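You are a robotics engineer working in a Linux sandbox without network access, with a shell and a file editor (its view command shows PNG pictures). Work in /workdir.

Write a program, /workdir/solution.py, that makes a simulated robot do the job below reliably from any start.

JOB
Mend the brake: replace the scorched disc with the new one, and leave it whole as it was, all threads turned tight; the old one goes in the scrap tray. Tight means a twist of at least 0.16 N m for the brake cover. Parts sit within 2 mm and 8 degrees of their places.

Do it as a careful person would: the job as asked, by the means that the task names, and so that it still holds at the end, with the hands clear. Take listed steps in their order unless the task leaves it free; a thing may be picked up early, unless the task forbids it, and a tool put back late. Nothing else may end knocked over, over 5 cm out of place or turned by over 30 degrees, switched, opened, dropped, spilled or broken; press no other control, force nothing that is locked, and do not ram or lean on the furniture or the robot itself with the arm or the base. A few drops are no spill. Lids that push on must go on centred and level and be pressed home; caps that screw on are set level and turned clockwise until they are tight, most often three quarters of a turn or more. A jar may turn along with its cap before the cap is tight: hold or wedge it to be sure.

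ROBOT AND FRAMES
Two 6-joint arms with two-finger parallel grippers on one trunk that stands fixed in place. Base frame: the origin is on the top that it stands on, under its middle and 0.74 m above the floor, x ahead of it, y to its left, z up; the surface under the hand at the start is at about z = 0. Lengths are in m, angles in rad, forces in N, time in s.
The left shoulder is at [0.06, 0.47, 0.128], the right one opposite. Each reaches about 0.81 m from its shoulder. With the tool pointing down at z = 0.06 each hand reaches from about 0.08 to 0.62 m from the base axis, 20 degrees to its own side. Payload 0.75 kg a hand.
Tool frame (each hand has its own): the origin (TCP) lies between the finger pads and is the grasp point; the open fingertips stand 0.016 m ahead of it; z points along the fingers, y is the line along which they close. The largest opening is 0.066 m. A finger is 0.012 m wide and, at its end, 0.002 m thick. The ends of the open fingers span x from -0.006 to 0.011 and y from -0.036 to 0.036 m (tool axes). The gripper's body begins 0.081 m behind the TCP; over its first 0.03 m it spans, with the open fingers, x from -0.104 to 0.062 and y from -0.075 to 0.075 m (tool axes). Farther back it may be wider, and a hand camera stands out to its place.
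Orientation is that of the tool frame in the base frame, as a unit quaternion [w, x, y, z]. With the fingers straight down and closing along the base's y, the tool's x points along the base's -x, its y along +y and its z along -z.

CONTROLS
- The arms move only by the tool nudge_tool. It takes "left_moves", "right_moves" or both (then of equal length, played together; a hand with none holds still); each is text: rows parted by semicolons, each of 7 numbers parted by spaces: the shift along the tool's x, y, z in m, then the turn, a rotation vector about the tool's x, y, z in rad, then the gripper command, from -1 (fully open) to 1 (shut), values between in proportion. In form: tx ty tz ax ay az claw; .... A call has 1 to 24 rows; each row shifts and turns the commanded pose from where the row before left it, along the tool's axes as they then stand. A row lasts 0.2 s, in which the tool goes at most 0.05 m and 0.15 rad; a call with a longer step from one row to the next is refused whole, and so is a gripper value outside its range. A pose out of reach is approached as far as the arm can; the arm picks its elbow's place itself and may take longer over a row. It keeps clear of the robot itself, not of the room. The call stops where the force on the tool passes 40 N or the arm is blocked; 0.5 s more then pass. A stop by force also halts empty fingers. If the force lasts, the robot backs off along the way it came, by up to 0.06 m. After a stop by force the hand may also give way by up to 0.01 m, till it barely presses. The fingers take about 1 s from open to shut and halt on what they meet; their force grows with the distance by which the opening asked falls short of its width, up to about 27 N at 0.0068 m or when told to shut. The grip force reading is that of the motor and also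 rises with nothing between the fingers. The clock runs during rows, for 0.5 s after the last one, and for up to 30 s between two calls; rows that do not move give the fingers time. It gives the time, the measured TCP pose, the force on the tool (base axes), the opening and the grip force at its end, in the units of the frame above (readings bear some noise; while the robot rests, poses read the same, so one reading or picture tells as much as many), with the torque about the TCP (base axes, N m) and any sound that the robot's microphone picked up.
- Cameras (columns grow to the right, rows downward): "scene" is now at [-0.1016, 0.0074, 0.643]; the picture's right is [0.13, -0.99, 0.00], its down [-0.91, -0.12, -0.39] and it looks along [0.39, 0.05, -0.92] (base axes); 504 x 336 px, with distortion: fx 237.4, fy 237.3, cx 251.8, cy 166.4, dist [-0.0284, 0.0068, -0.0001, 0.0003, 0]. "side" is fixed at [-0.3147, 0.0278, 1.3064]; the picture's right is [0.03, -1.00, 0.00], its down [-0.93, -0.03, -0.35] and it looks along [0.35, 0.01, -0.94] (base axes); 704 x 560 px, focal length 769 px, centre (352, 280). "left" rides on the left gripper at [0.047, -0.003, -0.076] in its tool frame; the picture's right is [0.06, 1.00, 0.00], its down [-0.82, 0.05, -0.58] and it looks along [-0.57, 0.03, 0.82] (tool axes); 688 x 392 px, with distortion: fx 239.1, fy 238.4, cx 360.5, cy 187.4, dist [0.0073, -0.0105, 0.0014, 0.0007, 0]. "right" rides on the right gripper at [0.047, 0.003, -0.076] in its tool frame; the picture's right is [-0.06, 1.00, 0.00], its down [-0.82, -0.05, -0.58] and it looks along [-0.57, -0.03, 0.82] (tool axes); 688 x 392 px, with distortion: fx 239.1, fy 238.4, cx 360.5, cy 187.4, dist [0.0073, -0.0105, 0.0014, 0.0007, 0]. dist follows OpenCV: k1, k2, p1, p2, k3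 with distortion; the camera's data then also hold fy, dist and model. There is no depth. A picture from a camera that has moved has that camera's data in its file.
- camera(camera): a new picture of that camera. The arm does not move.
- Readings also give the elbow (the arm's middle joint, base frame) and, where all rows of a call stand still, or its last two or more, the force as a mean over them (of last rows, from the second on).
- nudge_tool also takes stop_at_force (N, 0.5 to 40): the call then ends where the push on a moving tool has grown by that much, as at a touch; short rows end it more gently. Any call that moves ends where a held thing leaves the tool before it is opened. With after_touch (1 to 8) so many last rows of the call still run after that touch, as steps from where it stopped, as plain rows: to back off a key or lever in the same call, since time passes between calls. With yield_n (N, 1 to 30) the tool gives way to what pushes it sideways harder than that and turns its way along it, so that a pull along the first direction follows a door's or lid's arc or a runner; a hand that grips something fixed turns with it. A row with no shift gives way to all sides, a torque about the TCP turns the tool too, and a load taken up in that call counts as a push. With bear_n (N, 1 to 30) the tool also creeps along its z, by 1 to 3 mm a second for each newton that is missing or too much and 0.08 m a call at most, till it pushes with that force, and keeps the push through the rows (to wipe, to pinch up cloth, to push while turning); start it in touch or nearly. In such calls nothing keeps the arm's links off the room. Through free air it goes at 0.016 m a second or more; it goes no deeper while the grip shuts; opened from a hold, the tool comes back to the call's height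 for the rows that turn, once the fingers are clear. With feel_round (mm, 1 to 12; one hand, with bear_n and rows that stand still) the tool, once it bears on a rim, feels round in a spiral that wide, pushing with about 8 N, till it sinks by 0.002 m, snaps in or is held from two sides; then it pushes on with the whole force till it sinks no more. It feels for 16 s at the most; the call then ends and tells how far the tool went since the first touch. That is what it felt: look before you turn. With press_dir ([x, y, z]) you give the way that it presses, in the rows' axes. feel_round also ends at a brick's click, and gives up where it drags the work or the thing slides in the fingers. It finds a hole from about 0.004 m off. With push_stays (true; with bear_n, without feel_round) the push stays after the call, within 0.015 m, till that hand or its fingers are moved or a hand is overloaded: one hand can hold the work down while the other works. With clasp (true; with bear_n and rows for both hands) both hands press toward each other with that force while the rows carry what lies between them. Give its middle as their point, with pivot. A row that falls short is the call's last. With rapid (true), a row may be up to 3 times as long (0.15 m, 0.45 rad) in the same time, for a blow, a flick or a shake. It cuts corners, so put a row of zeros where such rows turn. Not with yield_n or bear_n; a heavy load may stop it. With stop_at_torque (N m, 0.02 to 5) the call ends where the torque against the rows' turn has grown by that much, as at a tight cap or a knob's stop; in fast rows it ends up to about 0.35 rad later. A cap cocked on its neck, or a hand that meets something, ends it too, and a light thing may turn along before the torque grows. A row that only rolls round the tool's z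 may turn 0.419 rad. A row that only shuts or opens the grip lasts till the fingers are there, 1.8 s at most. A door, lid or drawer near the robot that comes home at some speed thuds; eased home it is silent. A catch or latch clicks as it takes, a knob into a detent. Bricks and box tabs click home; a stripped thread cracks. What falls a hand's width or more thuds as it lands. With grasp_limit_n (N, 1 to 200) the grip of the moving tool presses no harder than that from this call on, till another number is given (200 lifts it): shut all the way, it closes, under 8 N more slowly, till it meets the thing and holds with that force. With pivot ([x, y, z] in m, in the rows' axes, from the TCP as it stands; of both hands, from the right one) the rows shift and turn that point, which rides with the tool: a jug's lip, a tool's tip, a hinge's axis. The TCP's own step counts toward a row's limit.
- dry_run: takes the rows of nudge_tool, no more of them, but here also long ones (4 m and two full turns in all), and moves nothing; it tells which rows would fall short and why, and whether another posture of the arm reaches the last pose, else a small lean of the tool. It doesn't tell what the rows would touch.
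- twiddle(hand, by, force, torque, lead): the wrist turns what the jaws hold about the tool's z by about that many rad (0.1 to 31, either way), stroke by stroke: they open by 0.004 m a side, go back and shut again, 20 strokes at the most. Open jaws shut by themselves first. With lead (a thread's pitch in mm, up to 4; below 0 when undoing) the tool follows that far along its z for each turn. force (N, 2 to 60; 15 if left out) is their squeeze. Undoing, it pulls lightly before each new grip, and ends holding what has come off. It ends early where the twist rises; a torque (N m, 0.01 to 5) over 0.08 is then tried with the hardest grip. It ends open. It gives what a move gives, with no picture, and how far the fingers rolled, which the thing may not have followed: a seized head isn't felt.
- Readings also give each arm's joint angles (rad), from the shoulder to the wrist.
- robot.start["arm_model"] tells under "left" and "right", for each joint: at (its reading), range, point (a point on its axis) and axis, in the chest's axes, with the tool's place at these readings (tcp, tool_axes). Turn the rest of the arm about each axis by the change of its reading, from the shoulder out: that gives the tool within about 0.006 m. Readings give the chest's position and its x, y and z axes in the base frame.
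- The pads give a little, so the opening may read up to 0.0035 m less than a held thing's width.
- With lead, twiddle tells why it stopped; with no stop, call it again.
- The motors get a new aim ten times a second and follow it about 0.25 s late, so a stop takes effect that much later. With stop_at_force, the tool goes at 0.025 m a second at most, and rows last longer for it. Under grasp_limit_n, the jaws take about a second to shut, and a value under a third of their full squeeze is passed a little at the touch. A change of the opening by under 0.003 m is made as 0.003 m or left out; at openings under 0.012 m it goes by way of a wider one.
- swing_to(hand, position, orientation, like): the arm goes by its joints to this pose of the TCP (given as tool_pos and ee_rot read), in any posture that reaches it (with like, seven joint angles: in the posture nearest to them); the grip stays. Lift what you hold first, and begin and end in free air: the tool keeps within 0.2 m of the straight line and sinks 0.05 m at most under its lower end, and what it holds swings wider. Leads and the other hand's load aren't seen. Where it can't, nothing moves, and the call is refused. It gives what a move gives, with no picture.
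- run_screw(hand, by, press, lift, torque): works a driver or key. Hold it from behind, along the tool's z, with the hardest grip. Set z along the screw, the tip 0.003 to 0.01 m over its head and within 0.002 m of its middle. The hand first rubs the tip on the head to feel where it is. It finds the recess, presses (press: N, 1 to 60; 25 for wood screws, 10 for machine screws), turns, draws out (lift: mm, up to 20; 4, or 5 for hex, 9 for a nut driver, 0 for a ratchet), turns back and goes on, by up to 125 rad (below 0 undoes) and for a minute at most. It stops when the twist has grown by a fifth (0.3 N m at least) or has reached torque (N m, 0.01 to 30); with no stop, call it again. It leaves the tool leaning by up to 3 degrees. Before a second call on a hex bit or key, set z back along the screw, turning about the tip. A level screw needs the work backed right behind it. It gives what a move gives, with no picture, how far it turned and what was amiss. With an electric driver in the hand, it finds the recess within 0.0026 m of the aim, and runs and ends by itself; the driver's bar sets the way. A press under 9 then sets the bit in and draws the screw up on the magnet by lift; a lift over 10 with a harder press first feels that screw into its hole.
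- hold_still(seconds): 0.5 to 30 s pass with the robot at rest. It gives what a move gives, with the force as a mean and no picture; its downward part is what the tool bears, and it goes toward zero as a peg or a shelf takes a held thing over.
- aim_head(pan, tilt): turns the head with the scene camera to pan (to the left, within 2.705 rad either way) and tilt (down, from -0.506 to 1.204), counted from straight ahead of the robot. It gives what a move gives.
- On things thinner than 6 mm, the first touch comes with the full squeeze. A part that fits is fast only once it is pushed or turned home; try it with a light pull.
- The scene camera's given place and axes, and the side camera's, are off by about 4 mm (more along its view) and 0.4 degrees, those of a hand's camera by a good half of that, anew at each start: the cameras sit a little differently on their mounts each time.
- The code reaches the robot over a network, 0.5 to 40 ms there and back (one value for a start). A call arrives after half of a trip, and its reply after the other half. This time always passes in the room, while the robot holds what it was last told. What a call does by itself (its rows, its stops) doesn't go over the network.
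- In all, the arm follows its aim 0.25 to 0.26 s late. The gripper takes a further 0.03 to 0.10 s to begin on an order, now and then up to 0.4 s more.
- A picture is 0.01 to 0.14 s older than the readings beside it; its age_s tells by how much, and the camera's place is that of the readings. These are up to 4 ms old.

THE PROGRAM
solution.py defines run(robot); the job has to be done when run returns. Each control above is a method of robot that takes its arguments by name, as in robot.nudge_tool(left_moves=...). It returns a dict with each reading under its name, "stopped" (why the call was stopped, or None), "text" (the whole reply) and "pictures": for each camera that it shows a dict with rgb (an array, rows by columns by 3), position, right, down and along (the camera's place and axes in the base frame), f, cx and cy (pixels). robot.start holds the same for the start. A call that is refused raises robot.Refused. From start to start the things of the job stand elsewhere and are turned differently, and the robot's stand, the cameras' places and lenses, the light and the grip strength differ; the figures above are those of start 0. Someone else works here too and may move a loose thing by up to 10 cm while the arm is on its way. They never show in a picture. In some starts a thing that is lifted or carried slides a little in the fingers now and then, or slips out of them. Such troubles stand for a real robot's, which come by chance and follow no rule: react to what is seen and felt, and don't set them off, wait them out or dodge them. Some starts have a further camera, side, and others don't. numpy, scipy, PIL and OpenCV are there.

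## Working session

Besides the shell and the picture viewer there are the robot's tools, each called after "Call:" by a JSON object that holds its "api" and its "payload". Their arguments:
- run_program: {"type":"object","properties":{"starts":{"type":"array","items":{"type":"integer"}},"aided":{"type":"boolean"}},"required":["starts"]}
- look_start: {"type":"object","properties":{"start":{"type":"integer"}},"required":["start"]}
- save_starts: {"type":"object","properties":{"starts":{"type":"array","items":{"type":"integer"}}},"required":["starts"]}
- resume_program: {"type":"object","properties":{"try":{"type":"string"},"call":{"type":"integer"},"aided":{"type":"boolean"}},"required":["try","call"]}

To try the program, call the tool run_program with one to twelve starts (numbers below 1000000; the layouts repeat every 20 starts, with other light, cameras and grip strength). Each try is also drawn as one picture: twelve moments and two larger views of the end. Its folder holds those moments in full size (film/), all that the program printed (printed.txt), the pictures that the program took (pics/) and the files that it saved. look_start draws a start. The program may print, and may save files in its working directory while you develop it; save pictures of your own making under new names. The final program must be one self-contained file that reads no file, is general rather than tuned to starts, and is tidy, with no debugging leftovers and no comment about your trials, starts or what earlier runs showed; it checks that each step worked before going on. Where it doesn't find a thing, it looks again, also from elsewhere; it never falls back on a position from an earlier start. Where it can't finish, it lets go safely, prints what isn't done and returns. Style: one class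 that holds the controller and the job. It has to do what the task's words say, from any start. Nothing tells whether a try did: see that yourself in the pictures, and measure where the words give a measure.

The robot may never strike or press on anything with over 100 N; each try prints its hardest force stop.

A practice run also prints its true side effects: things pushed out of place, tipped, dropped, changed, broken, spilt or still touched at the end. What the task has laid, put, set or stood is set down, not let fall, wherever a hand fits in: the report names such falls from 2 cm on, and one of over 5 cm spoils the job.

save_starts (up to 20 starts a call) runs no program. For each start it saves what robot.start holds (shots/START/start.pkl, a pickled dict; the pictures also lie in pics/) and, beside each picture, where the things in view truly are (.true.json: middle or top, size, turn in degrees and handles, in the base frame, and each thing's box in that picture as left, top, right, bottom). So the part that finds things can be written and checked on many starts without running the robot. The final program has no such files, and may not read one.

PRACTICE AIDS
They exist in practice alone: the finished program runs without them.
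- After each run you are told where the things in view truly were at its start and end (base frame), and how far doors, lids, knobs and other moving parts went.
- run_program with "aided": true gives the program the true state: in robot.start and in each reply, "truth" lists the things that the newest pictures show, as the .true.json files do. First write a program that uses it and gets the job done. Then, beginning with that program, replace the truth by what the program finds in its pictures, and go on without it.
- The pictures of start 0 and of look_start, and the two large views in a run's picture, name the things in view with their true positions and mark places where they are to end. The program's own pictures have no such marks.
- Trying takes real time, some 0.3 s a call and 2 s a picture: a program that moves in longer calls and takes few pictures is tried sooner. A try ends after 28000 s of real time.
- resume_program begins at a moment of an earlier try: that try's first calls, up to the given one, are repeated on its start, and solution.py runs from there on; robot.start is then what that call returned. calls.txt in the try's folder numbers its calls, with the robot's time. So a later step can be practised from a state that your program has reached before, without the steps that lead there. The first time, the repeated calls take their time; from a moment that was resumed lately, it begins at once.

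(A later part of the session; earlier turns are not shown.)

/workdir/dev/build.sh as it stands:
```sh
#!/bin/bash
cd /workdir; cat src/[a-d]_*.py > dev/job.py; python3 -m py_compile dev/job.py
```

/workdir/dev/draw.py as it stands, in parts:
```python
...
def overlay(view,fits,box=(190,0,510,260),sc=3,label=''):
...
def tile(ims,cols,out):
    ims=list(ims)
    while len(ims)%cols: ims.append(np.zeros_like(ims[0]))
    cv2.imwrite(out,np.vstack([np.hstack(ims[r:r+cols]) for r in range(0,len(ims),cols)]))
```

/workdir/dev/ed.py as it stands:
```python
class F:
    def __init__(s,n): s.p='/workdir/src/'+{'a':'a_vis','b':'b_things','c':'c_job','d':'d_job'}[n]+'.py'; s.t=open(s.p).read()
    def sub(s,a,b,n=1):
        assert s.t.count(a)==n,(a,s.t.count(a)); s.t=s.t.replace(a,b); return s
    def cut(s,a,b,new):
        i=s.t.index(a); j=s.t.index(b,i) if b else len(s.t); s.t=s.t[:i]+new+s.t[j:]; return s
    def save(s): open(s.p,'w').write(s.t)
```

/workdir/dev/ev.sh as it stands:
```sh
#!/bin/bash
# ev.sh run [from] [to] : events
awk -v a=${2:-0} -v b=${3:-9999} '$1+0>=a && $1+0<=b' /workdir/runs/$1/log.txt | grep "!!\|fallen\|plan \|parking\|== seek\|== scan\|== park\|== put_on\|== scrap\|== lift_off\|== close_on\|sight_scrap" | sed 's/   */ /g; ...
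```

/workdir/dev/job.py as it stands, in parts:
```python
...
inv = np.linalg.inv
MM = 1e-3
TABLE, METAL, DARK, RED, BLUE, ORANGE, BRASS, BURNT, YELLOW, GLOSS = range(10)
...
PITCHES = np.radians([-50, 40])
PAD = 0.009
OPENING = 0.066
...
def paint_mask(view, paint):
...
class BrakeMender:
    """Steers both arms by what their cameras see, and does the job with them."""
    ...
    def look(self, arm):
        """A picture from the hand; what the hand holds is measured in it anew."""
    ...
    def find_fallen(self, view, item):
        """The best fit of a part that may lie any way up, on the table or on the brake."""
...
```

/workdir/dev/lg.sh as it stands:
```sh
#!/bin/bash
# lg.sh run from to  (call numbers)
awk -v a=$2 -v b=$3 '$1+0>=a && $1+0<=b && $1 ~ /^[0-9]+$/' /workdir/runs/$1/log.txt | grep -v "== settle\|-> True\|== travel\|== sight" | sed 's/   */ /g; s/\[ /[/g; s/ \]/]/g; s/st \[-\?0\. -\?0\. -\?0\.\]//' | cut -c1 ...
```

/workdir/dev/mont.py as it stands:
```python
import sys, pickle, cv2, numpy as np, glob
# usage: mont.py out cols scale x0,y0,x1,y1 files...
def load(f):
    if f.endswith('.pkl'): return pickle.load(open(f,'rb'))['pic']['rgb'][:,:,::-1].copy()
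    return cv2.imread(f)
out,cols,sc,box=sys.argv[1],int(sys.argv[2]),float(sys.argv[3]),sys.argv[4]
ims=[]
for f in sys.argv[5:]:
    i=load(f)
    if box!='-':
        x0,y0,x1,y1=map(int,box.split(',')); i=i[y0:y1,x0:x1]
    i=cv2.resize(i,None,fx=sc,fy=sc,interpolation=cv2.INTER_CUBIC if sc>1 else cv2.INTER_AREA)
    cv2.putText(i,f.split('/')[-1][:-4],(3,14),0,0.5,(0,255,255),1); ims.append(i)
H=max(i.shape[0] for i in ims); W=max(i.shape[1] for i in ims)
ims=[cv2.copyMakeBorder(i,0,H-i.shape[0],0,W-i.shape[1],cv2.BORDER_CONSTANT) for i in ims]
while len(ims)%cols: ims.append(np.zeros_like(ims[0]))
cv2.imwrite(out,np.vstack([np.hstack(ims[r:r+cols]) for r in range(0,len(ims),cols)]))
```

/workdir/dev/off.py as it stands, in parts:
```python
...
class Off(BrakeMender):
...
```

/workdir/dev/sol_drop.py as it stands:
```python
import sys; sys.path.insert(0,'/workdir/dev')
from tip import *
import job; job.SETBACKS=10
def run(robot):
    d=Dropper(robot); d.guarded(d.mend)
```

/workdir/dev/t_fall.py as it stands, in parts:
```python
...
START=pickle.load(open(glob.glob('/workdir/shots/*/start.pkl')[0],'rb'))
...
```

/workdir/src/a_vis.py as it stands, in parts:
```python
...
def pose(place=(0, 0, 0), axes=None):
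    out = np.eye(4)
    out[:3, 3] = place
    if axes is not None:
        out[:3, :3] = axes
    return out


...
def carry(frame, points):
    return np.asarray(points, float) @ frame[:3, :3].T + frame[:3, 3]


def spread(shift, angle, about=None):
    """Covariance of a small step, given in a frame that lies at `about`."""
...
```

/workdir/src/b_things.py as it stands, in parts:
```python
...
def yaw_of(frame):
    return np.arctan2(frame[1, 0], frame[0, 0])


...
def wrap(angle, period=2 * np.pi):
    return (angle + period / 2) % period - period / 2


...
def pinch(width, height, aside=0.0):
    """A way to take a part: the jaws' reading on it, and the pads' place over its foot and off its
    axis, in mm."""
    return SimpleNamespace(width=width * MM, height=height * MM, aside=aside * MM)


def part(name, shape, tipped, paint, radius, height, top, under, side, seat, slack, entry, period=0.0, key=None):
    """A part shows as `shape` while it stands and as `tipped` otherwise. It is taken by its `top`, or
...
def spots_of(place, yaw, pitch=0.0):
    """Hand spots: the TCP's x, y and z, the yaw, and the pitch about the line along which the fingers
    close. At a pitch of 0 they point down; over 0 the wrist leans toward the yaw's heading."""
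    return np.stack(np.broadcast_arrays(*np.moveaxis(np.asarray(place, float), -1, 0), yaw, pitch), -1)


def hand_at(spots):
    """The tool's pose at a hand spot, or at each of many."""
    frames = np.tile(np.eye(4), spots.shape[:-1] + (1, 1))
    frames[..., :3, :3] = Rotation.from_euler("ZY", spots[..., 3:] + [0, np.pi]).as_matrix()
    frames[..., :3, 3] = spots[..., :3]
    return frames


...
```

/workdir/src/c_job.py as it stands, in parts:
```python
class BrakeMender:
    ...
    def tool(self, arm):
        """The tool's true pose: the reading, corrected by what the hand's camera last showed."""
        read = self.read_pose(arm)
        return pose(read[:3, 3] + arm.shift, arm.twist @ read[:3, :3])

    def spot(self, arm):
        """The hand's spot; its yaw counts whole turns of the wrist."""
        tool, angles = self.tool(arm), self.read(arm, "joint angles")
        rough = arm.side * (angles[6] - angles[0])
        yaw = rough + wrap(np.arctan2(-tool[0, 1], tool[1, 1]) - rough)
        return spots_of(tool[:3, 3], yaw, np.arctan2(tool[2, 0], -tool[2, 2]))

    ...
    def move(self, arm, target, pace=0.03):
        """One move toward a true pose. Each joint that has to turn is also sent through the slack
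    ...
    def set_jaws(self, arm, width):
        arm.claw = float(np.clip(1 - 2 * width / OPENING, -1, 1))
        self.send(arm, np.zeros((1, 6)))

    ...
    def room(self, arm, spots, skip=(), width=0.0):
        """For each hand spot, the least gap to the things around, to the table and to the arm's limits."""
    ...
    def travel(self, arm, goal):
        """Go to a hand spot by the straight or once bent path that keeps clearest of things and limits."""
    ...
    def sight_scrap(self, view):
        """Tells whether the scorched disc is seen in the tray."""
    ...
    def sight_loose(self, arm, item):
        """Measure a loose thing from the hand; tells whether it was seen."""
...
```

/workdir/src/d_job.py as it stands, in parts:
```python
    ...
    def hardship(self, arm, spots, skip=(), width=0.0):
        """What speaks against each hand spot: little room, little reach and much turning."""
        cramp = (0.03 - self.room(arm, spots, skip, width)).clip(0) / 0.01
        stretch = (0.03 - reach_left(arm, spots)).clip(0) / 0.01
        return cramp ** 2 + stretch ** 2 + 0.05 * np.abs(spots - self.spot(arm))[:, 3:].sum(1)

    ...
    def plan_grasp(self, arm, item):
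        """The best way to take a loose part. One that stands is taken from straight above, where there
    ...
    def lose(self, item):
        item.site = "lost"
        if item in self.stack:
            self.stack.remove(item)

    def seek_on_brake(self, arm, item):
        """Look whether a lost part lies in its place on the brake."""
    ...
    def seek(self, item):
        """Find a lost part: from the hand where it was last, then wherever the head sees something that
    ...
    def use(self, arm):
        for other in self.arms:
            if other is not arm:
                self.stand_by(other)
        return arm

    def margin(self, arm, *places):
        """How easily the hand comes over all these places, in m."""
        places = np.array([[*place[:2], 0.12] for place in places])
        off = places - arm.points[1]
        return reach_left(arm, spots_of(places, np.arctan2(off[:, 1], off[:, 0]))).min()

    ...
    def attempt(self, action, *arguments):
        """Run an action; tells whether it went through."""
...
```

View /workdir/v/m.png

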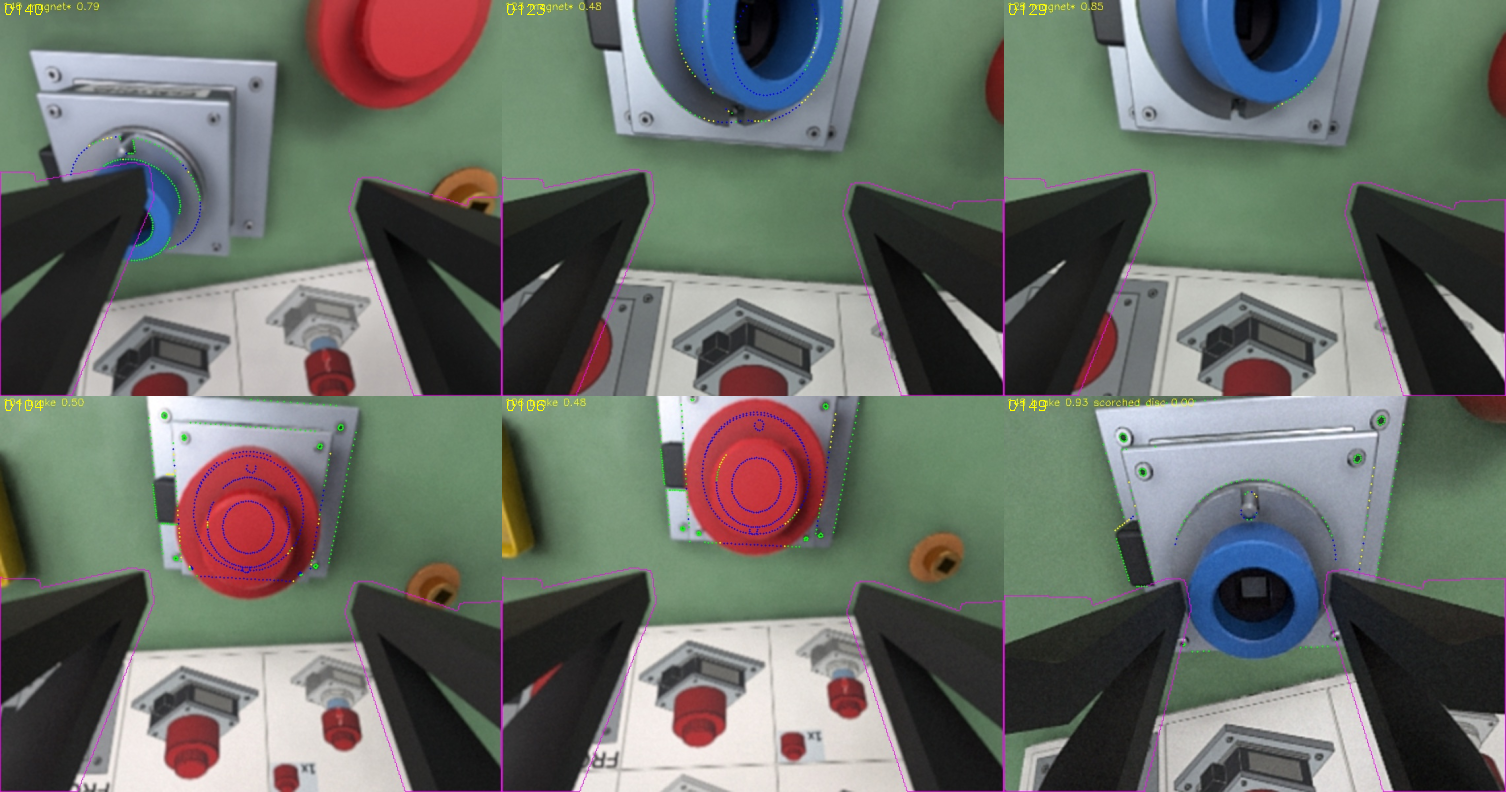

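```bash
cd /workdir; for r in 65 60 62; do echo "-- $r"; n=$(grep "DROP scorched" runs/027_start$r/log.txt | awk '{print $1}'); dev/ev.sh 027_start$r $n $((n+110)) 140 | grep -v "== scan\|plan left" | head -17; done
```

```text
-- 65
 130 !! DROP scorched disc [60.5 -120. 122.1] tilt[-0.6 -0.6] yaw -0.3
 130 !! practice drop of the scorched disc
 133 == seek scorched disc
 136 == sight_scrap
 137 fallen scorched disc of 20: 0.85 n29 lean 126 low 0.1 mid [281.3 -37.5 15.8] T(288 -32 16 y-103.0 t121)
 143 == sight_scrap
 144 fallen scorched disc of 40: 0.94 n114 lean 121 low -2.6 mid [281.3 -33.6 13.1] T(288 -31 16 y-103.0 t121)
 147 plan right scorched disc askew [276. -31.9 20.3] [162. 0.] cost 13.09 w24 room 23 False
 147 plan right scorched disc askew [276. -31.9 20.3] [162. 0.] cost 13.09 w24 room 23 False
 151 fallen scorched disc of 25: 0.92 n99 lean 121 low -1.3 mid [282.9 -33.8 14.4] T(288 -31 16 y-103.0 t121)
 151 plan right scorched disc askew [277.6 -32.1 21.6] [162.5 0.] cost 13.17 w24 room 22 False
 154 fallen scorched disc of 25: 0.92 n97 lean 121 low -0.5 mid [283.1 -33.7 15.2] T(288 -31 16 y-103.0 t121)
 154 plan right scorched disc askew [277.7 -32. 22.4] [162.7 0.] cost 13.12 w24 room 22 False
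 154 == close_on right scorched disc
 160 !! the fingers missed the scorched disc
 163 plan right scorched disc askew [281.3 -33.1 22.7] [-17.3 -10.] cost 14.96 w24 room 15 False
 163 plan right scorched disc askew [281.3 -33.1 22.7] [-17.3 -10.] cost 14.96 w24 room 15 False
-- 60
 128 !! DROP scorched disc [-42.7 -107.6 146.3] tilt[0.1 -0.1] yaw -5.0
 128 !! practice drop of the scorched disc
 131 == seek scorched disc
 134 == sight_scrap
 135 fallen scorched disc of 108: 0.97 n115 lean 122 low -3.3 mid [166.4 -18.3 12.7] T(170 -23 16 y82.0 t121)
 139 plan right scorched disc askew [166.3 -14.6 20.1] [91.8 -10.] cost 20.01 w24 room 9 False
 139 plan right scorched disc askew [166.3 -14.6 20.1] [91.8 -10.] cost 20.01 w24 room 9 False
 143 fallen scorched disc of 21: 0.88 n91 lean 121 low -1.0 mid [169.8 -18.2 15.2] T(170 -23 16 y82.0 t121)
 143 plan right scorched disc askew [169.6 -14.5 22.6] [92.2 -10.] cost 19.75 w24 room 10 False
 145 fallen scorched disc of 25: 0.95 n101 lean 121 low -0.4 mid [169.6 -18.1 15.6] T(170 -23 16 y82.0 t121)
 145 plan right scorched disc askew [169.5 -14.5 23.1] [91.8 -10.] cost 19.67 w24 room 10 False
 145 == close_on right scorched disc
 149 !! the fingers missed the scorched disc
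 152 plan right scorched disc askew [169.6 -17.7 22.8] [-88.2 0.] cost 21.50 w24 room 6 False
 152 plan right scorched disc askew [169.6 -17.7 22.8] [-88.2 0.] cost 21.50 w24 room 6 False
 157 fallen scorched disc of 149: 0.81 n83 lean 121 low -1.0 mid [167.2 -17.9 15.2] T(172 -25 16 y68.0 t121)
 157 plan right scorched disc askew [167.2 -18.7 21.8] [-90.6 10.] cost 20.98 w24 room 15 False
-- 62
 139 !! DROP scorched disc [-50.9 -85.4 145.4] tilt[-0.2 -0.2] yaw 0.2
 139 !! practice drop of the scorched disc
 142 == seek scorched disc
 145 == sight_scrap
 146 fallen scorched disc of 128: 0.70 n41 lean 180 low -0.9 mid [206. -79.2 9.] T(204 -75 11 y-63.0 t180)
 152 == sight_scrap
 153 fallen scorched disc of 128: 0.77 n42 lean 180 low -1.0 mid [206.1 -78.5 8.9] T(204 -75 11 y-63.0 t180)
 158 == sight_scrap
 159 fallen scorched disc none T(204 -75 11 y-63.0 t180)
 164 == sight_scrap
 165 fallen scorched disc none T(204 -75 11 y-63.0 t180)
 171 == sight_scrap
 172 fallen scorched disc of 128: 0.74 n42 lean 180 low -1.1 mid [206. -78.5 8.8] T(204 -75 11 y-63.0 t180)
 177 == sight_scrap
 178 fallen scorched disc none T(204 -75 11 y-63.0 t180)
 183 == sight_scrap
 184 fallen scorched disc none T(204 -75 11 y-63.0 t180)
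```

```bash
cd /workdir; dev/lg.sh 027_start65 155 160 150 | grep ">"; dev/lg.sh 027_start60 146 149 150 | grep ">"; dev/ev.sh 027_start65 163 400 120 | grep "!!\|close_on\|fallen\|== scrap\|sight_scrap" | head -30;  python3 dev/mont.py v/m.png 3 0.66 - runs/027_start65/o/0154.jpg runs/027_start60/o/0145.jpg runs/027_start62/o/0153.jpg
```

```text
 155 > r 8 [123. 1.1 20.1] tilt[0.1 0.2] yaw 162.8 F [-0.4 -1.8 1.8] Mz 0.00 w 48.0  
 156 > r 3 [123. 0.8 19.1] tilt[0.3 0.2] yaw 162.3 F [3.1 6.3 -1.7] Mz 0.05 w 48.0  
 157 > r 2 [124. 1.8 22.5] tilt[-0.3 -0.3] yaw 162.3 F [3.8 6. -2.1] Mz 0.06 w 48.0  
 158 > r 3 [123.4 1. 23.1] tilt[-0.1 -0.1] yaw 162.3 F [-2.3 -5.9 0.4] Mz -0.04 w 48.0  
 159 > r 1 [123.1 1.9 23.8] tilt[0.2 0.2] yaw 162.3 F [-2.2 -5.3 -0.1] Mz -0.03 w 40.2  
 160 > r 1 [122.9 2.4 23.7] tilt[0.1 -0.] yaw 162.3 F [-1.8 -3.7 0.4] Mz 0.03 w 47.3  
 146 > r 6 [-28.4 -88.9 22.5] tilt[0.3 -9.7] yaw 92.4 F [-0.4 -0.1 2.6] Mz 0.01 w 48.0  
 147 > r 3 [-31.6 -88.3 21.6] tilt[0.2 -9.8] yaw 92.4 F [2. 5.1 -2.] Mz 0.07 w 48.0  
 148 > r 1 [-32.6 -88.1 21.1] tilt[0.4 -10.1] yaw 92.3 F [1.9 5.6 -0.1] Mz 0.02 w 40.6  
 149 > r 1 [-32.6 -89.1 21.1] tilt[0.3 -9.8] yaw 92.3 F [1.4 4.4 -1.6] Mz 0.06 w 47.6  
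 167 fallen scorched disc of 61: 0.68 n46 lean 120 low 3.2 mid [286.6 -30.9 19.7] T(291 -28 16 y-98.0 t121)
 170 fallen scorched disc of 29: 0.94 n112 lean 121 low -0.6 mid [288.7 -30.5 15.5] T(291 -28 16 y-98.0 t121)
 173 fallen scorched disc of 29: 0.86 n90 lean 121 low -0.8 mid [285.8 -30.5 15.5] T(291 -28 16 y-98.0 t121)
 173 == close_on right scorched disc
 179 !! the fingers missed the scorched disc
 186 fallen scorched disc of 41: 0.67 n46 lean 118 low 1.6 mid [287.5 -30.3 18.6] T(292 -27 16 y-100.0 t121)
 188 fallen scorched disc of 21: 0.55 n49 lean 118 low 1.1 mid [287.6 -29.8 18.1] T(292 -27 16 y-100.0 t121)
 188 !! the scorched disc isn't where it was
 195 == sight_scrap
 196 fallen scorched disc of 40: 0.81 n101 lean 120 low -4.3 mid [285.2 -29.5 12.2] T(292 -27 16 y-100.0 t121)
 203 fallen scorched disc of 25: 0.89 n96 lean 120 low -2.0 mid [287.3 -29.8 14.4] T(292 -27 16 y-100.0 t121)
 206 fallen scorched disc of 285: 0.85 n90 lean 120 low -1.6 mid [287.1 -29.8 14.9] T(292 -27 16 y-100.0 t121)
 206 == close_on right scorched disc
 209 !! the fingers missed the scorched disc
 219 fallen scorched disc of 25: 0.95 n105 lean 119 low -3.0 mid [294.3 -18.5 13.6] T(294 -26 16 y-104.0 t121)
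 222 fallen scorched disc of 29: 0.96 n115 lean 119 low -3.8 mid [296.8 -18.7 12.9] T(294 -26 16 y-104.0 t121)
 222 == close_on left scorched disc
 226 !! the fingers missed the scorched disc
 235 fallen scorched disc of 41: 0.52 n52 lean 119 low 0.7 mid [294.6 -27.3 17.4] T(294 -25 16 y-105.0 t121)
 235 !! the scorched disc isn't where it was
 241 == sight_scrap
 242 fallen scorched disc of 40: 0.87 n106 lean 121 low -3.5 mid [287. -27.5 11.8] T(294 -25 16 y-105.0 t121)
 250 fallen scorched disc of 285: 0.79 n98 lean 122 low 2.0 mid [295.2 -27.1 17.9] T(294 -25 16 y-105.0 t121)
 253 fallen scorched disc of 21: 0.91 n112 lean 121 low 2.5 mid [294.1 -26.7 18.5] T(294 -25 16 y-105.0 t121)
 253 == close_on right scorched disc
 259 == scrap right
 274 == sight_scrap
 277 == sight_scrap
 278 fallen scorched disc of 80: 1.00 n27 lean 140 low -3.1 mid [213.1 -297.3 12.5] T(210 -293 20 y-101.0 t119)
 285 == sight_scrap
```

View /workdir/v/m.png

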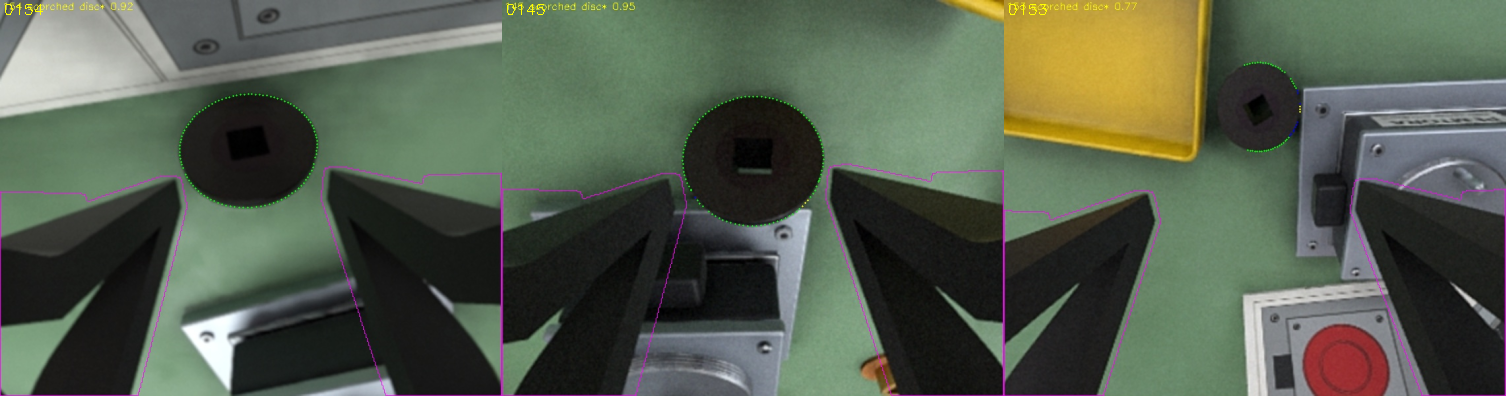

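```bash
cd /workdir; python3 - <<'E'
import sys; sys.path.insert(0,'dev')
from t_fall import *
import job
o=Off('runs/027_start62/o/0153.pkl'); o.fixtures=BrakeMender(type('R',(),{'start':START})).fixtures
v=o.look(o.arm); f=o.find_fallen(v,o.old_disc); print(len(f.edge.points),f.edge.counts,f.trust.round(1),f.edge.index)
ims=[]
for p in ('027_start65/o/0274','027_start65/o/0277','027_start63/o/0000'):
    try: o=Off('runs/%s.pkl'%p)
    except Exception as e: continue
    v=o.look(o.arm); im=overlay(v,[],box=(220,0,500,220),sc=2); m=cv2.resize(paint_mask(v,BURNT)[0:220,220:500]*255,None,fx=2,fy=2)
    ims+=[im,cv2.cvtColor(m,cv2.COLOR_GRAY2BGR)]
tile(ims,4,'v/m.png')
E
dev/ev.sh 027_start63 0 500 125 | grep "!!\|fallen cover\|close_on.*cover" | head -32
```

```text
55 [(26, 1), (15, 5)] [ 1.   1.   1.   1.   1.   1.   1.   1.   1.   1.   1.   1.   1.   1.   1.   1.   1.   1.   1.   1.   0.8  0.8  0.5  0.1  0.   1.   1.   1.   0.   0.   0.   0.   0.   0.3  0.4  0.6  0.8  1.   1.
  1.   1.   1.   1.   1.   1.   1.   1.   1.   1.   1.   1.   1.   1.   1.   1. ] [   0    1    2    3    4    5    6    7    8    9   10   11   99  100  101  102  103  118  119  120  121  122  123  124  128  129  130  131  135  136  137  138  139  140  141  142  143  144  145
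  146  147  148  149  150  151  152  153  154  155  156  157  158  159  160  161]
 12 == close_on left cover
 29 == close_on left cover
 47 == close_on left cover
 66 == close_on left cover
 236 == close_on left cover
 244 !! DROP cover [-39.1 135.1 57.5] tilt[-0. -0.9] yaw -121.8
 244 !! practice drop of the cover
 250 fallen cover of 8: 1.00 n81 lean 0 low -0.6 mid [145.1 237.2 30.8] T(150 238 32 y64.0 t0)
 257 == close_on left cover
 268 !! DROP cover [0.3 -0.4 109.5] tilt[0. -0.2] yaw -0.3
 268 !! practice drop of the cover
 275 fallen cover of 8: 0.97 n81 lean 180 low -0.7 mid [185.1 280.3 30.8] T(192 280 32 y-138.0 t180)
 283 fallen cover of 9: 0.85 n125 lean 179 low -1.9 mid [187.3 278. 29.8] T(192 280 32 y-138.0 t180)
 285 fallen cover of 21: 0.74 n95 lean 179 low -2.0 mid [186.8 278.5 29.8] T(192 280 32 y-138.0 t180)
 285 == close_on left cover
 306 fallen cover of 21: 0.67 n36 lean 2 low -17.6 mid [405.6 314.1 15.3] T(329 307 32 y-143.0 t180)
 309 fallen cover of 4: 0.95 n197 lean 179 low 1.0 mid [326.5 307.2 32.7] T(329 307 32 y-143.0 t180)
 317 fallen cover of 21: 0.85 n123 lean 179 low -2.2 mid [327. 306.2 29.5] T(329 307 32 y-143.0 t180)
 319 fallen cover of 21: 0.73 n95 lean 179 low -2.4 mid [326. 306.3 29.3] T(329 307 32 y-143.0 t180)
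 319 == close_on left cover
 342 fallen cover of 21: 0.57 n57 lean 111 low -7.8 mid [341.6 321.3 31.2] T(322 318 32 y170.0 t180)
 345 fallen cover of 1: 0.07 n8 lean 110 low -13.4 mid [338. 323.8 25.6] T(322 318 32 y170.0 t180)
 345 !! the cover isn't where it was
 351 fallen cover of 4: 0.98 n126 lean 179 low -1.0 mid [319. 317.9 30.6] T(322 318 32 y170.0 t180)
 359 fallen cover of 5: 0.96 n141 lean 180 low -0.9 mid [316.2 317.7 30.6] T(322 318 32 y170.0 t180)
 362 fallen cover of 5: 0.90 n118 lean 179 low -1.1 mid [317. 317.9 30.4] T(322 318 32 y170.0 t180)
 362 == close_on left cover
 380 fallen cover of 1: 0.14 n22 lean 100 low 12.0 mid [274.2 307.6 49.2] T(298 304 36 y-110.0 t130)
 383 fallen cover of 20: 1.00 n200 lean 130 low 0.7 mid [294.3 304.5 37.1] T(298 304 36 y-110.0 t130)
 392 fallen cover of 61: 0.82 n75 lean 129 low -1.7 mid [295.9 302.5 34.8] T(298 304 36 y-110.0 t130)
 394 fallen cover of 61: 0.85 n62 lean 128 low -3.1 mid [294.6 303. 33.7] T(298 304 36 y-110.0 t130)
 394 == close_on left cover
```

View /workdir/v/m.png

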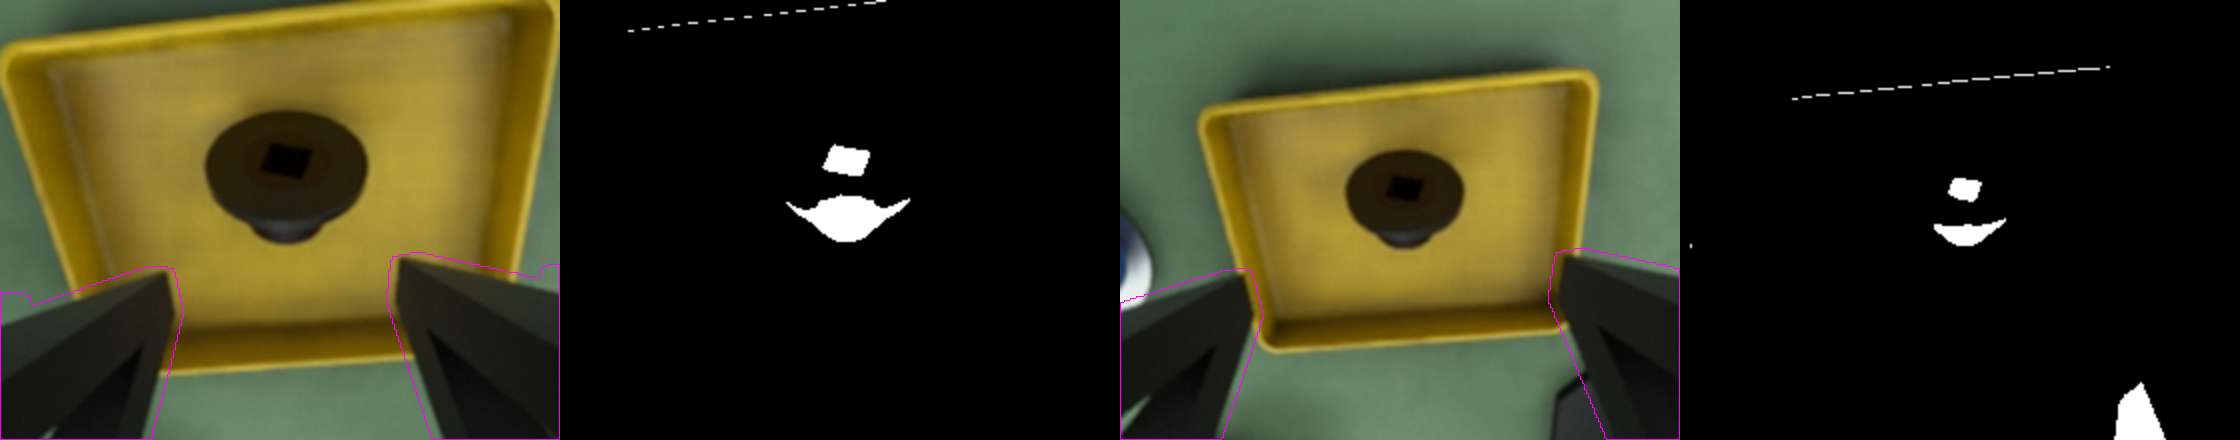

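```bash
cd /workdir; dev/lg.sh 027_start63 283 306 165 | grep -v "fit\|err\|->" | sed 's/Mz [-0-9.]* //; s/ t=[0-9]*//' | cut -c1-150; dev/ev.sh 027_start63 317 400 125 | grep "plan left\|parking" | uniq | head
```

```text
 283 fallen cover of 9: 0.85 n125 lean 179 low -1.9 mid [187.3 278. 29.8] T(192 280 32 y-138.0 t180)
 283 plan left cover askew [193.2 243. 61.8] [0.7 30.] cost 3.44 w3 room 81 False
 284 > l 8 [7.6 173.1 85.6] tilt[28.8 -0.] yaw 0.3 F [0.4 0. 2.1] w 26.8  
 285 fallen cover of 21: 0.74 n95 lean 179 low -2.0 mid [186.8 278.5 29.8] T(192 280 32 y-138.0 t180)
 285 plan left cover askew [192.5 243.4 61.8] [0.7 30.] cost 3.42 w3 room 81 False
 285 == close_on left cover
 286 > l 6 [-7. 173.1 62.5] tilt[28.8 -0.1] yaw -0.1 F [1.3 -0.3 2.6] w 26.8  
 287 > l 2 [-6.7 173.1 61.9] tilt[28.6 0.] yaw 0.0 F [0.5 -1.2 1.7] w 26.8  
 288 > l 2 [-6.7 173.6 61.8] tilt[28.6 -0.1] yaw -0.1 F [-0.3 -0.5 0.4] w 26.8  
 289 > l 1 [-6.2 173.6 62.] tilt[28.7 0.2] yaw -0.3 F [0.5 -1.1 1.2] w 4.2  
 290 > l 6 [-6.2 175.3 112.1] tilt[28.2 0.3] yaw -0.2 F [0.2 0.6 -4.1] w 4.2  T(193 280 82 y-139.0 t179) 
 291 load cover 0.74/0.74 [-12. 210.2 112.3] tilt[-1.7 -0.6] yaw -179.7 T(193 280 82 y-139.0 t179)
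 291 == step
 291 == bring cover brake
 291 == park left
 291 parking [240. 280. 48.8] [0. -50.] room 35
 292 > l 12 [42.7 208.2 82.2] tilt[-43.9 1.] yaw 1.1 F [1.4 -0.6 1.4] w 4.0  T(277 313 71 y-100.0 t100) 
 293 load cover 0.83/0.83 [40.9 242.9 75.7] tilt[-56.6 -0.6] yaw -170.9 T(277 313 71 y-100.0 t100)
 293 == set_down left
 294 > l 5 [42.8 210.8 61.2] tilt[-44.1 0.5] yaw -1.0 F [0.8 -0.8 2.5] w 4.0  T(278 315 51 y-101.0 t100) 
 294 == lower left
 295 > l 2 [42. 211.4 58.1] tilt[-43.9 0.1] yaw -0.7 F [-0.4 0.4 0.9] w 4.0  T(277 316 48 y-101.0 t100) 
 296 > l 2 [41.4 211. 55.2] tilt[-43.8 0.2] yaw -0.3 F [1.1 -0.8 1.3] w 4.0  T(276 316 45 y-101.0 t100) 
 297 > l 2 [41. 210. 51.8] tilt[-43.8 0.4] yaw -0.7 F [-0.5 -1.6 1.9] w 4.0  T(276 315 41 y-101.0 t100) 
 298 > l 2 [41.7 209.7 49.1] tilt[-44. 0.8] yaw -0.8 F [-1. -1.4 1.1] w 4.0  T(277 314 38 y-101.0 t100) 
 299 > l 2 [43.1 208. 48.1] tilt[-44.1 0.7] yaw -1.5 F [-3.5 3.6 6.4] w 4.2  T(278 312 38 y-100.0 t100) 
 300 > l 2 [43.5 207.3 46.9] tilt[-44.4 1.] yaw -0.3 F [-1.3 -1.3 9.3] w 4.3 st [-0.3 0.4 -0.9] T(277 312 38 y-98.0 t98) 
 300 == let_go left
 301 > l 2 [44.7 206.3 47.8] tilt[-44.5 1.3] yaw -0.0 F [-1.7 1.1 2.] w 4.3  
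 302 > l 1 [44.5 205.9 47.7] tilt[-44.4 1.5] yaw 0.1 F [-1. 0.8 0.5] w 13.3  
 303 > l 4 [22.7 208.2 66.6] tilt[-44.5 1.6] yaw 1.2 F [0.2 1. -3.4] w 13.3  
 304 > l 1 [22.2 206. 68.] tilt[-44.4 1.7] yaw 1.0 F [0.1 0.5 -2.2] w 27.2 st [-0. -2. 0.8] 
 305 > l 3 [-0.7 209.4 86.6] tilt[-44.7 1.7] yaw 1.8 F [0.9 -0.8 -3.4] w 27.2 st [-0.3 -1.9 0.8] 
 306 fallen cover of 21: 0.67 n36 lean 2 low -17.6 mid [405.6 314.1 15.3] T(329 307 32 y-143.0 t180)
 306 == step
 306 == seek cover
 306 == scan cover
 317 plan left cover askew [359.8 293.6 61.5] [59.9 30.] cost 3.44 w3 room 41 False
 319 plan left cover askew [358.8 293.7 61.3] [59.9 30.] cost 3.44 w3 room 42 False
 327 parking [240. 280. 46.8] [0. -50.] room 35
 342 plan left cover askew [320.2 300.3 29.7] [44.5 -50.] cost 4.61 w42 room 34 False
 355 plan left cover askew [286.9 303.4 62.6] [-75. 30.] cost 3.55 w3 room 40 False
 359 plan left cover askew [283.8 303.1 62.6] [-75. 30.] cost 3.45 w3 room 42 False
 362 plan left cover askew [284.4 303.2 62.5] [-75. 30.] cost 3.46 w3 room 42 False
 366 parking [240. 280. 47.7] [0. -50.] room 35
 387 plan left cover askew [315.1 305.7 29.5] [-176.9 -20.] cost 12.60 w42 room 29 False
 392 plan left cover askew [316.7 303.4 27.4] [-177.5 -20.] cost 12.42 w42 room 27 False
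```

```bash
cd /workdir; python3 - <<'E'
import sys; sys.path.insert(0,'dev')
from ed import F
F('a').sub("(depth[:2].min(0) > z - 0.002)","(depth[:2].min(0) > z - 0.004)").sub("SETBACKS = 14","SETBACKS = 24").save()
F('b').cut("def pinch(","def part(",'''def pinch(width, height, aside=0.0, slants=(0, 86)):
    """A way to take a part: the jaws' reading on it, the pads' place over its foot and off its axis,
    in mm, and the range of degrees by which the fingers may come in off its top."""
    return SimpleNamespace(width=width * MM, height=height * MM, aside=aside * MM, slants=np.radians(slants))


''').sub("pinch(3, 7, 35), 90","pinch(3, 7, 35, (125, 180)), 90").sub("pinch(20, 3, 22), 116","pinch(20, 3, 22, (135, 180)), 116").sub("pinch(44.5, 2), 121","pinch(44.5, 2, 0, (75, 180)), 121",2
).sub('''                 side=np.radians(side), hold=top.height + PAD, seat=seat * MM, slack=slack * MM,
                 entry=np.array(entry) * MM, period=period, key=key)''','''                 side=np.radians(side), steady=np.arctan(2 * radius / height) - 0.35, hold=top.height + PAD,
                 seat=seat * MM, slack=slack * MM, entry=np.array(entry) * MM, period=period, key=key)'''
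).sub("(red < 1.5 * blue + 12)","(red < np.maximum(1.5 * blue + 12, 65))"
).sub('''def drawn_back(''','''def least_lean(slant):
    """How near to upright the hand can turn a part that sits in it at this slant."""
    return np.abs(slant + np.clip(-slant, *PITCHES))


def drawn_back(''').save()
F('c').cut('''        view = self.look(arm)
        wrist = inv(''','''        draws =''','''        view = self.look(arm)
        masks = [cv2.dilate(paint_mask(view, item.paint), np.ones((7, 7)))
                 for item in (self.cover, self.magnet) if item.site == "lost"]
        bare = SimpleNamespace(**{**vars(view), "hidden": np.max([view.hidden, *masks], axis=0)})
        wrist = inv(self.brake.pose) @ self.tool(arm) @ pose([0, 0, -0.1])
        best = SimpleNamespace(score=0.0, pose=self.brake.pose)
        if arm.at_brake is not None:
            best = self.fit(bare, self.brake, self.brake.pose, spread(0.002, 0.015, wrist), 6)
''').sub('''            fit = self.fit(view, self.brake, self.brake.pose, spread(0.008''','''            fit = self.fit(bare, self.brake, self.brake.pose, spread(0.008'''
).sub('''"""Find the hand's true pose from the sight of the brake."""''','''"""Find the hand's true pose from the sight of the brake, on which a lost part may lie."""'''
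).sub("if fit.score < 0.55 or fit.count < 45:","if fit.score < 0.6 or fit.count < 45:"
).sub("default=SimpleNamespace(score=0.0))\n\n    def merit","default=SimpleNamespace(score=0.0))\n\n    def merit").save()
F('d').cut("    def plan_grasp(","    def brake_yaw",'''    def plan_grasp(self, arm, item):
        """The best way to take a loose part."""
        return min((self.plan_pinch(arm, item, hold) for hold in (item.top, item.under)), key=lambda plan: plan.cost)

    def plan_pinch(self, arm, item, hold):
        """The best hand spot for a pinch. A part that stands is taken from straight above, where there
        is room, and so that the fingers will come down beside the brake's pins. One that lies is taken
        so that the hand can turn it up, or at least on to its side."""
        axis = item.pose[:3, 2]
        if abs(axis[2]) > 0.985:
            yaws = yaw_of(item.pose) + np.radians(np.arange(-450, 450, 15))
        else:
            yaws = np.arctan2(axis[1], axis[0]) + np.pi * np.arange(-3, 4)
        spots = spots_of([0, 0, 0], yaws[:, None], np.radians(np.arange(-50, 41, 10))).reshape(-1, 5)
        axes = hand_at(spots)[:, :3, :3]
        slant = np.arctan2(-axes[:, :, 0] @ axis, -axes[:, :, 2] @ axis)
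        pads = np.c_[0.003 * np.abs(np.sin(slant)) * (hold is item.top), np.full((len(spots), 2), [hold.aside, PAD])]
        spots[:, :3] = carry(item.pose, [0, 0, hold.height]) - (axes @ pads[..., None])[..., 0]
        cost = np.maximum(*(self.hardship(arm, drawn_back(spots, back), [item], hold.width + 0.02) for back in (0, 0.05)))
        cost += 1000 * ((np.abs(slant) < hold.slants[0]) | (np.abs(slant) > hold.slants[1]))
        square = (spots[:, 4] == 0) & (item.site == "table")
        skew = np.abs(wrap(spots[:, 3] - yaw_of(item.pose), item.period)) if item.period else 0.0
        lean = least_lean(slant) * (item is not self.old_disc)
        righting = np.where(lean < item.steady, (lean / 0.8) ** 2, 7 + ((lean - item.side) / 0.1).clip(0, 2) ** 2)
        cost += np.where(square, skew ** 2 + 100 * (skew > 1), 3 + spots[:, 4] ** 2 + righting)
        for missed in arm.misses:
            cost += 3 * np.exp(-(((spots - missed) / [0.03, 0.03, 0.03, 0.6, 0.25]) ** 2).sum(1))
        best = cost.argmin()
        return SimpleNamespace(spot=spots[best], cost=cost[best], pinch=hold, square=square[best])

''').sub("stands = abs(slant + np.clip(-slant, *PITCHES)) < np.arctan(2 * item.radius / item.height) - 0.35","stands = least_lean(slant) < item.steady + 0.05"
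).sub('''        if not arm.square:
            self.move(arm, self.tool(arm) @ pose([0, 0, -0.03]))
        if not self.sight_loose(arm, item):
            self.lose(item)
''','''        if not arm.square:
            self.move(arm, self.tool(arm) @ pose([0, 0, -0.03]))
        if not (arm.square and self.sight_loose(arm, item)):
            self.lose(item)
''').cut("    def scan(","    def seek(",'''    def hover(self, place):
        """Bring an open hand over a place, to look at it; returns its arm, if one gets there."""
        place = np.r_[place[:2], 0.19 if np.hypot(*(place - self.brake.pose[:3, 3])[:2]) < 0.07 else 0.13]
        arm = max(self.arms, key=lambda arm: self.margin(arm, place) - 0.5 * np.linalg.norm(self.spot(arm)[:3] - place))
        yaws = np.radians(np.arange(-360, 360, 30))
        offs = np.array([[0, 0, 0], [0, 0, 0.05], [0.04, 0, 0], [-0.04, 0, 0], [0, 0.04, 0], [0, -0.04, 0]])
        spots = spots_of(place + offs[:, None], yaws).reshape(-1, 5)
        cost = self.hardship(arm, spots, width=OPENING) + 30 * np.linalg.norm(spots[:, :3] - place, axis=1)
        if self.room(arm, spots, width=OPENING)[cost.argmin()] < 0.005:
            return None
        self.set_jaws(self.use(arm), OPENING)
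        self.travel(arm, spots[cost.argmin()])
        return arm

    def scan(self, item, place):
        """Look for a lost part from above a place, and again from right above what shows there; tells
        whether it was seen."""
        arm = self.hover(place)
        if arm is None:
            return False
        view = self.look(arm)
        if item is self.old_disc and self.sight_scrap(view):
            return True
        fit = self.find_fallen(view, item)
        arm = fit.score > 0.4 and self.hover(carry(fit.pose, [0, 0, item.height / 2]))
        return bool(arm) and self.sight_loose(arm, item)

''').sub('''        if np.hypot(*(last - self.brake.pose[:3, 3])[:2]) < 0.06 and self.seek_on_brake(self.use(arm), item):
            return
        if self.scan(item, last):
''','''        if np.hypot(*(last - self.brake.pose[:3, 3])[:2]) < 0.08:
            self.attempt(self.seek_on_brake, self.use(arm), item)
        if item.site != "lost" or self.scan(item, last):
''').sub('''            item.site = "brake"
            return True
        item.pose = last
        return False
''','''            item.site = "brake"
        else:
            item.pose = last
''').sub('''        lost = [item for item in (*whole, self.old_disc) if item.site == "lost"]
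''','''        lost, askew = ([item for item in (*whole, self.old_disc) if item.site == site] for site in ("lost", "askew"))
''').sub('''        elif held or self.stack != whole[:len(self.stack)]:
            item = (held or self.stack)[-1]''','''        elif held or askew or self.stack != whole[:len(self.stack)]:
            item = (held or askew or self.stack)[-1]''').save()
E
dev/build.sh; sed -i 's/job.SETBACKS=10/job.SETBACKS=9/' dev/sol_drop.py; cp dev/sol_drop.py solution.py; python3 dev/t_fall.py 'runs/024_*' 2>&1 | grep  BAD; grep -n "def set_down" -A12 src/d_job.py
```

```text
174:    def set_down(self, arm, spot):
175-        """Lower what the hand holds till it stands, with the hand at about this spot, and let go."""
176-        item = arm.load
177-        self.settle(arm, hand_at(spot + [0, 0, 0.012, 0, 0]), 0.003)
178-        if not self.lower(arm, hand_at(spot - [0, 0, 0.02, 0, 0]), 8):
179-            raise RuntimeError(f"the {item.name} found nothing to stand on")
180-        item.site = "table" if arm.square else "askew"
181-        if arm.square:
182-            item.pose = level([*item.pose[:2, 3], 0, yaw_of(item.pose)])
183-        self.let_go(arm)
184-
185-    def parking(self, arm, near):
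186-        """A hand spot at which the held part stands up, or else lies on its side, where the table is
```

```bash
cd /workdir; python3 - <<'E'
import sys; sys.path.insert(0,'dev')
from ed import F
F('d').sub("item.entry[0] + item.hold + 0.03,","item.entry[0] + item.hold + 0.04,").save()
E
dev/build.sh; rm -rf runs/01[89]_* runs/02[1-3]_*
```

```text
(no output)
```

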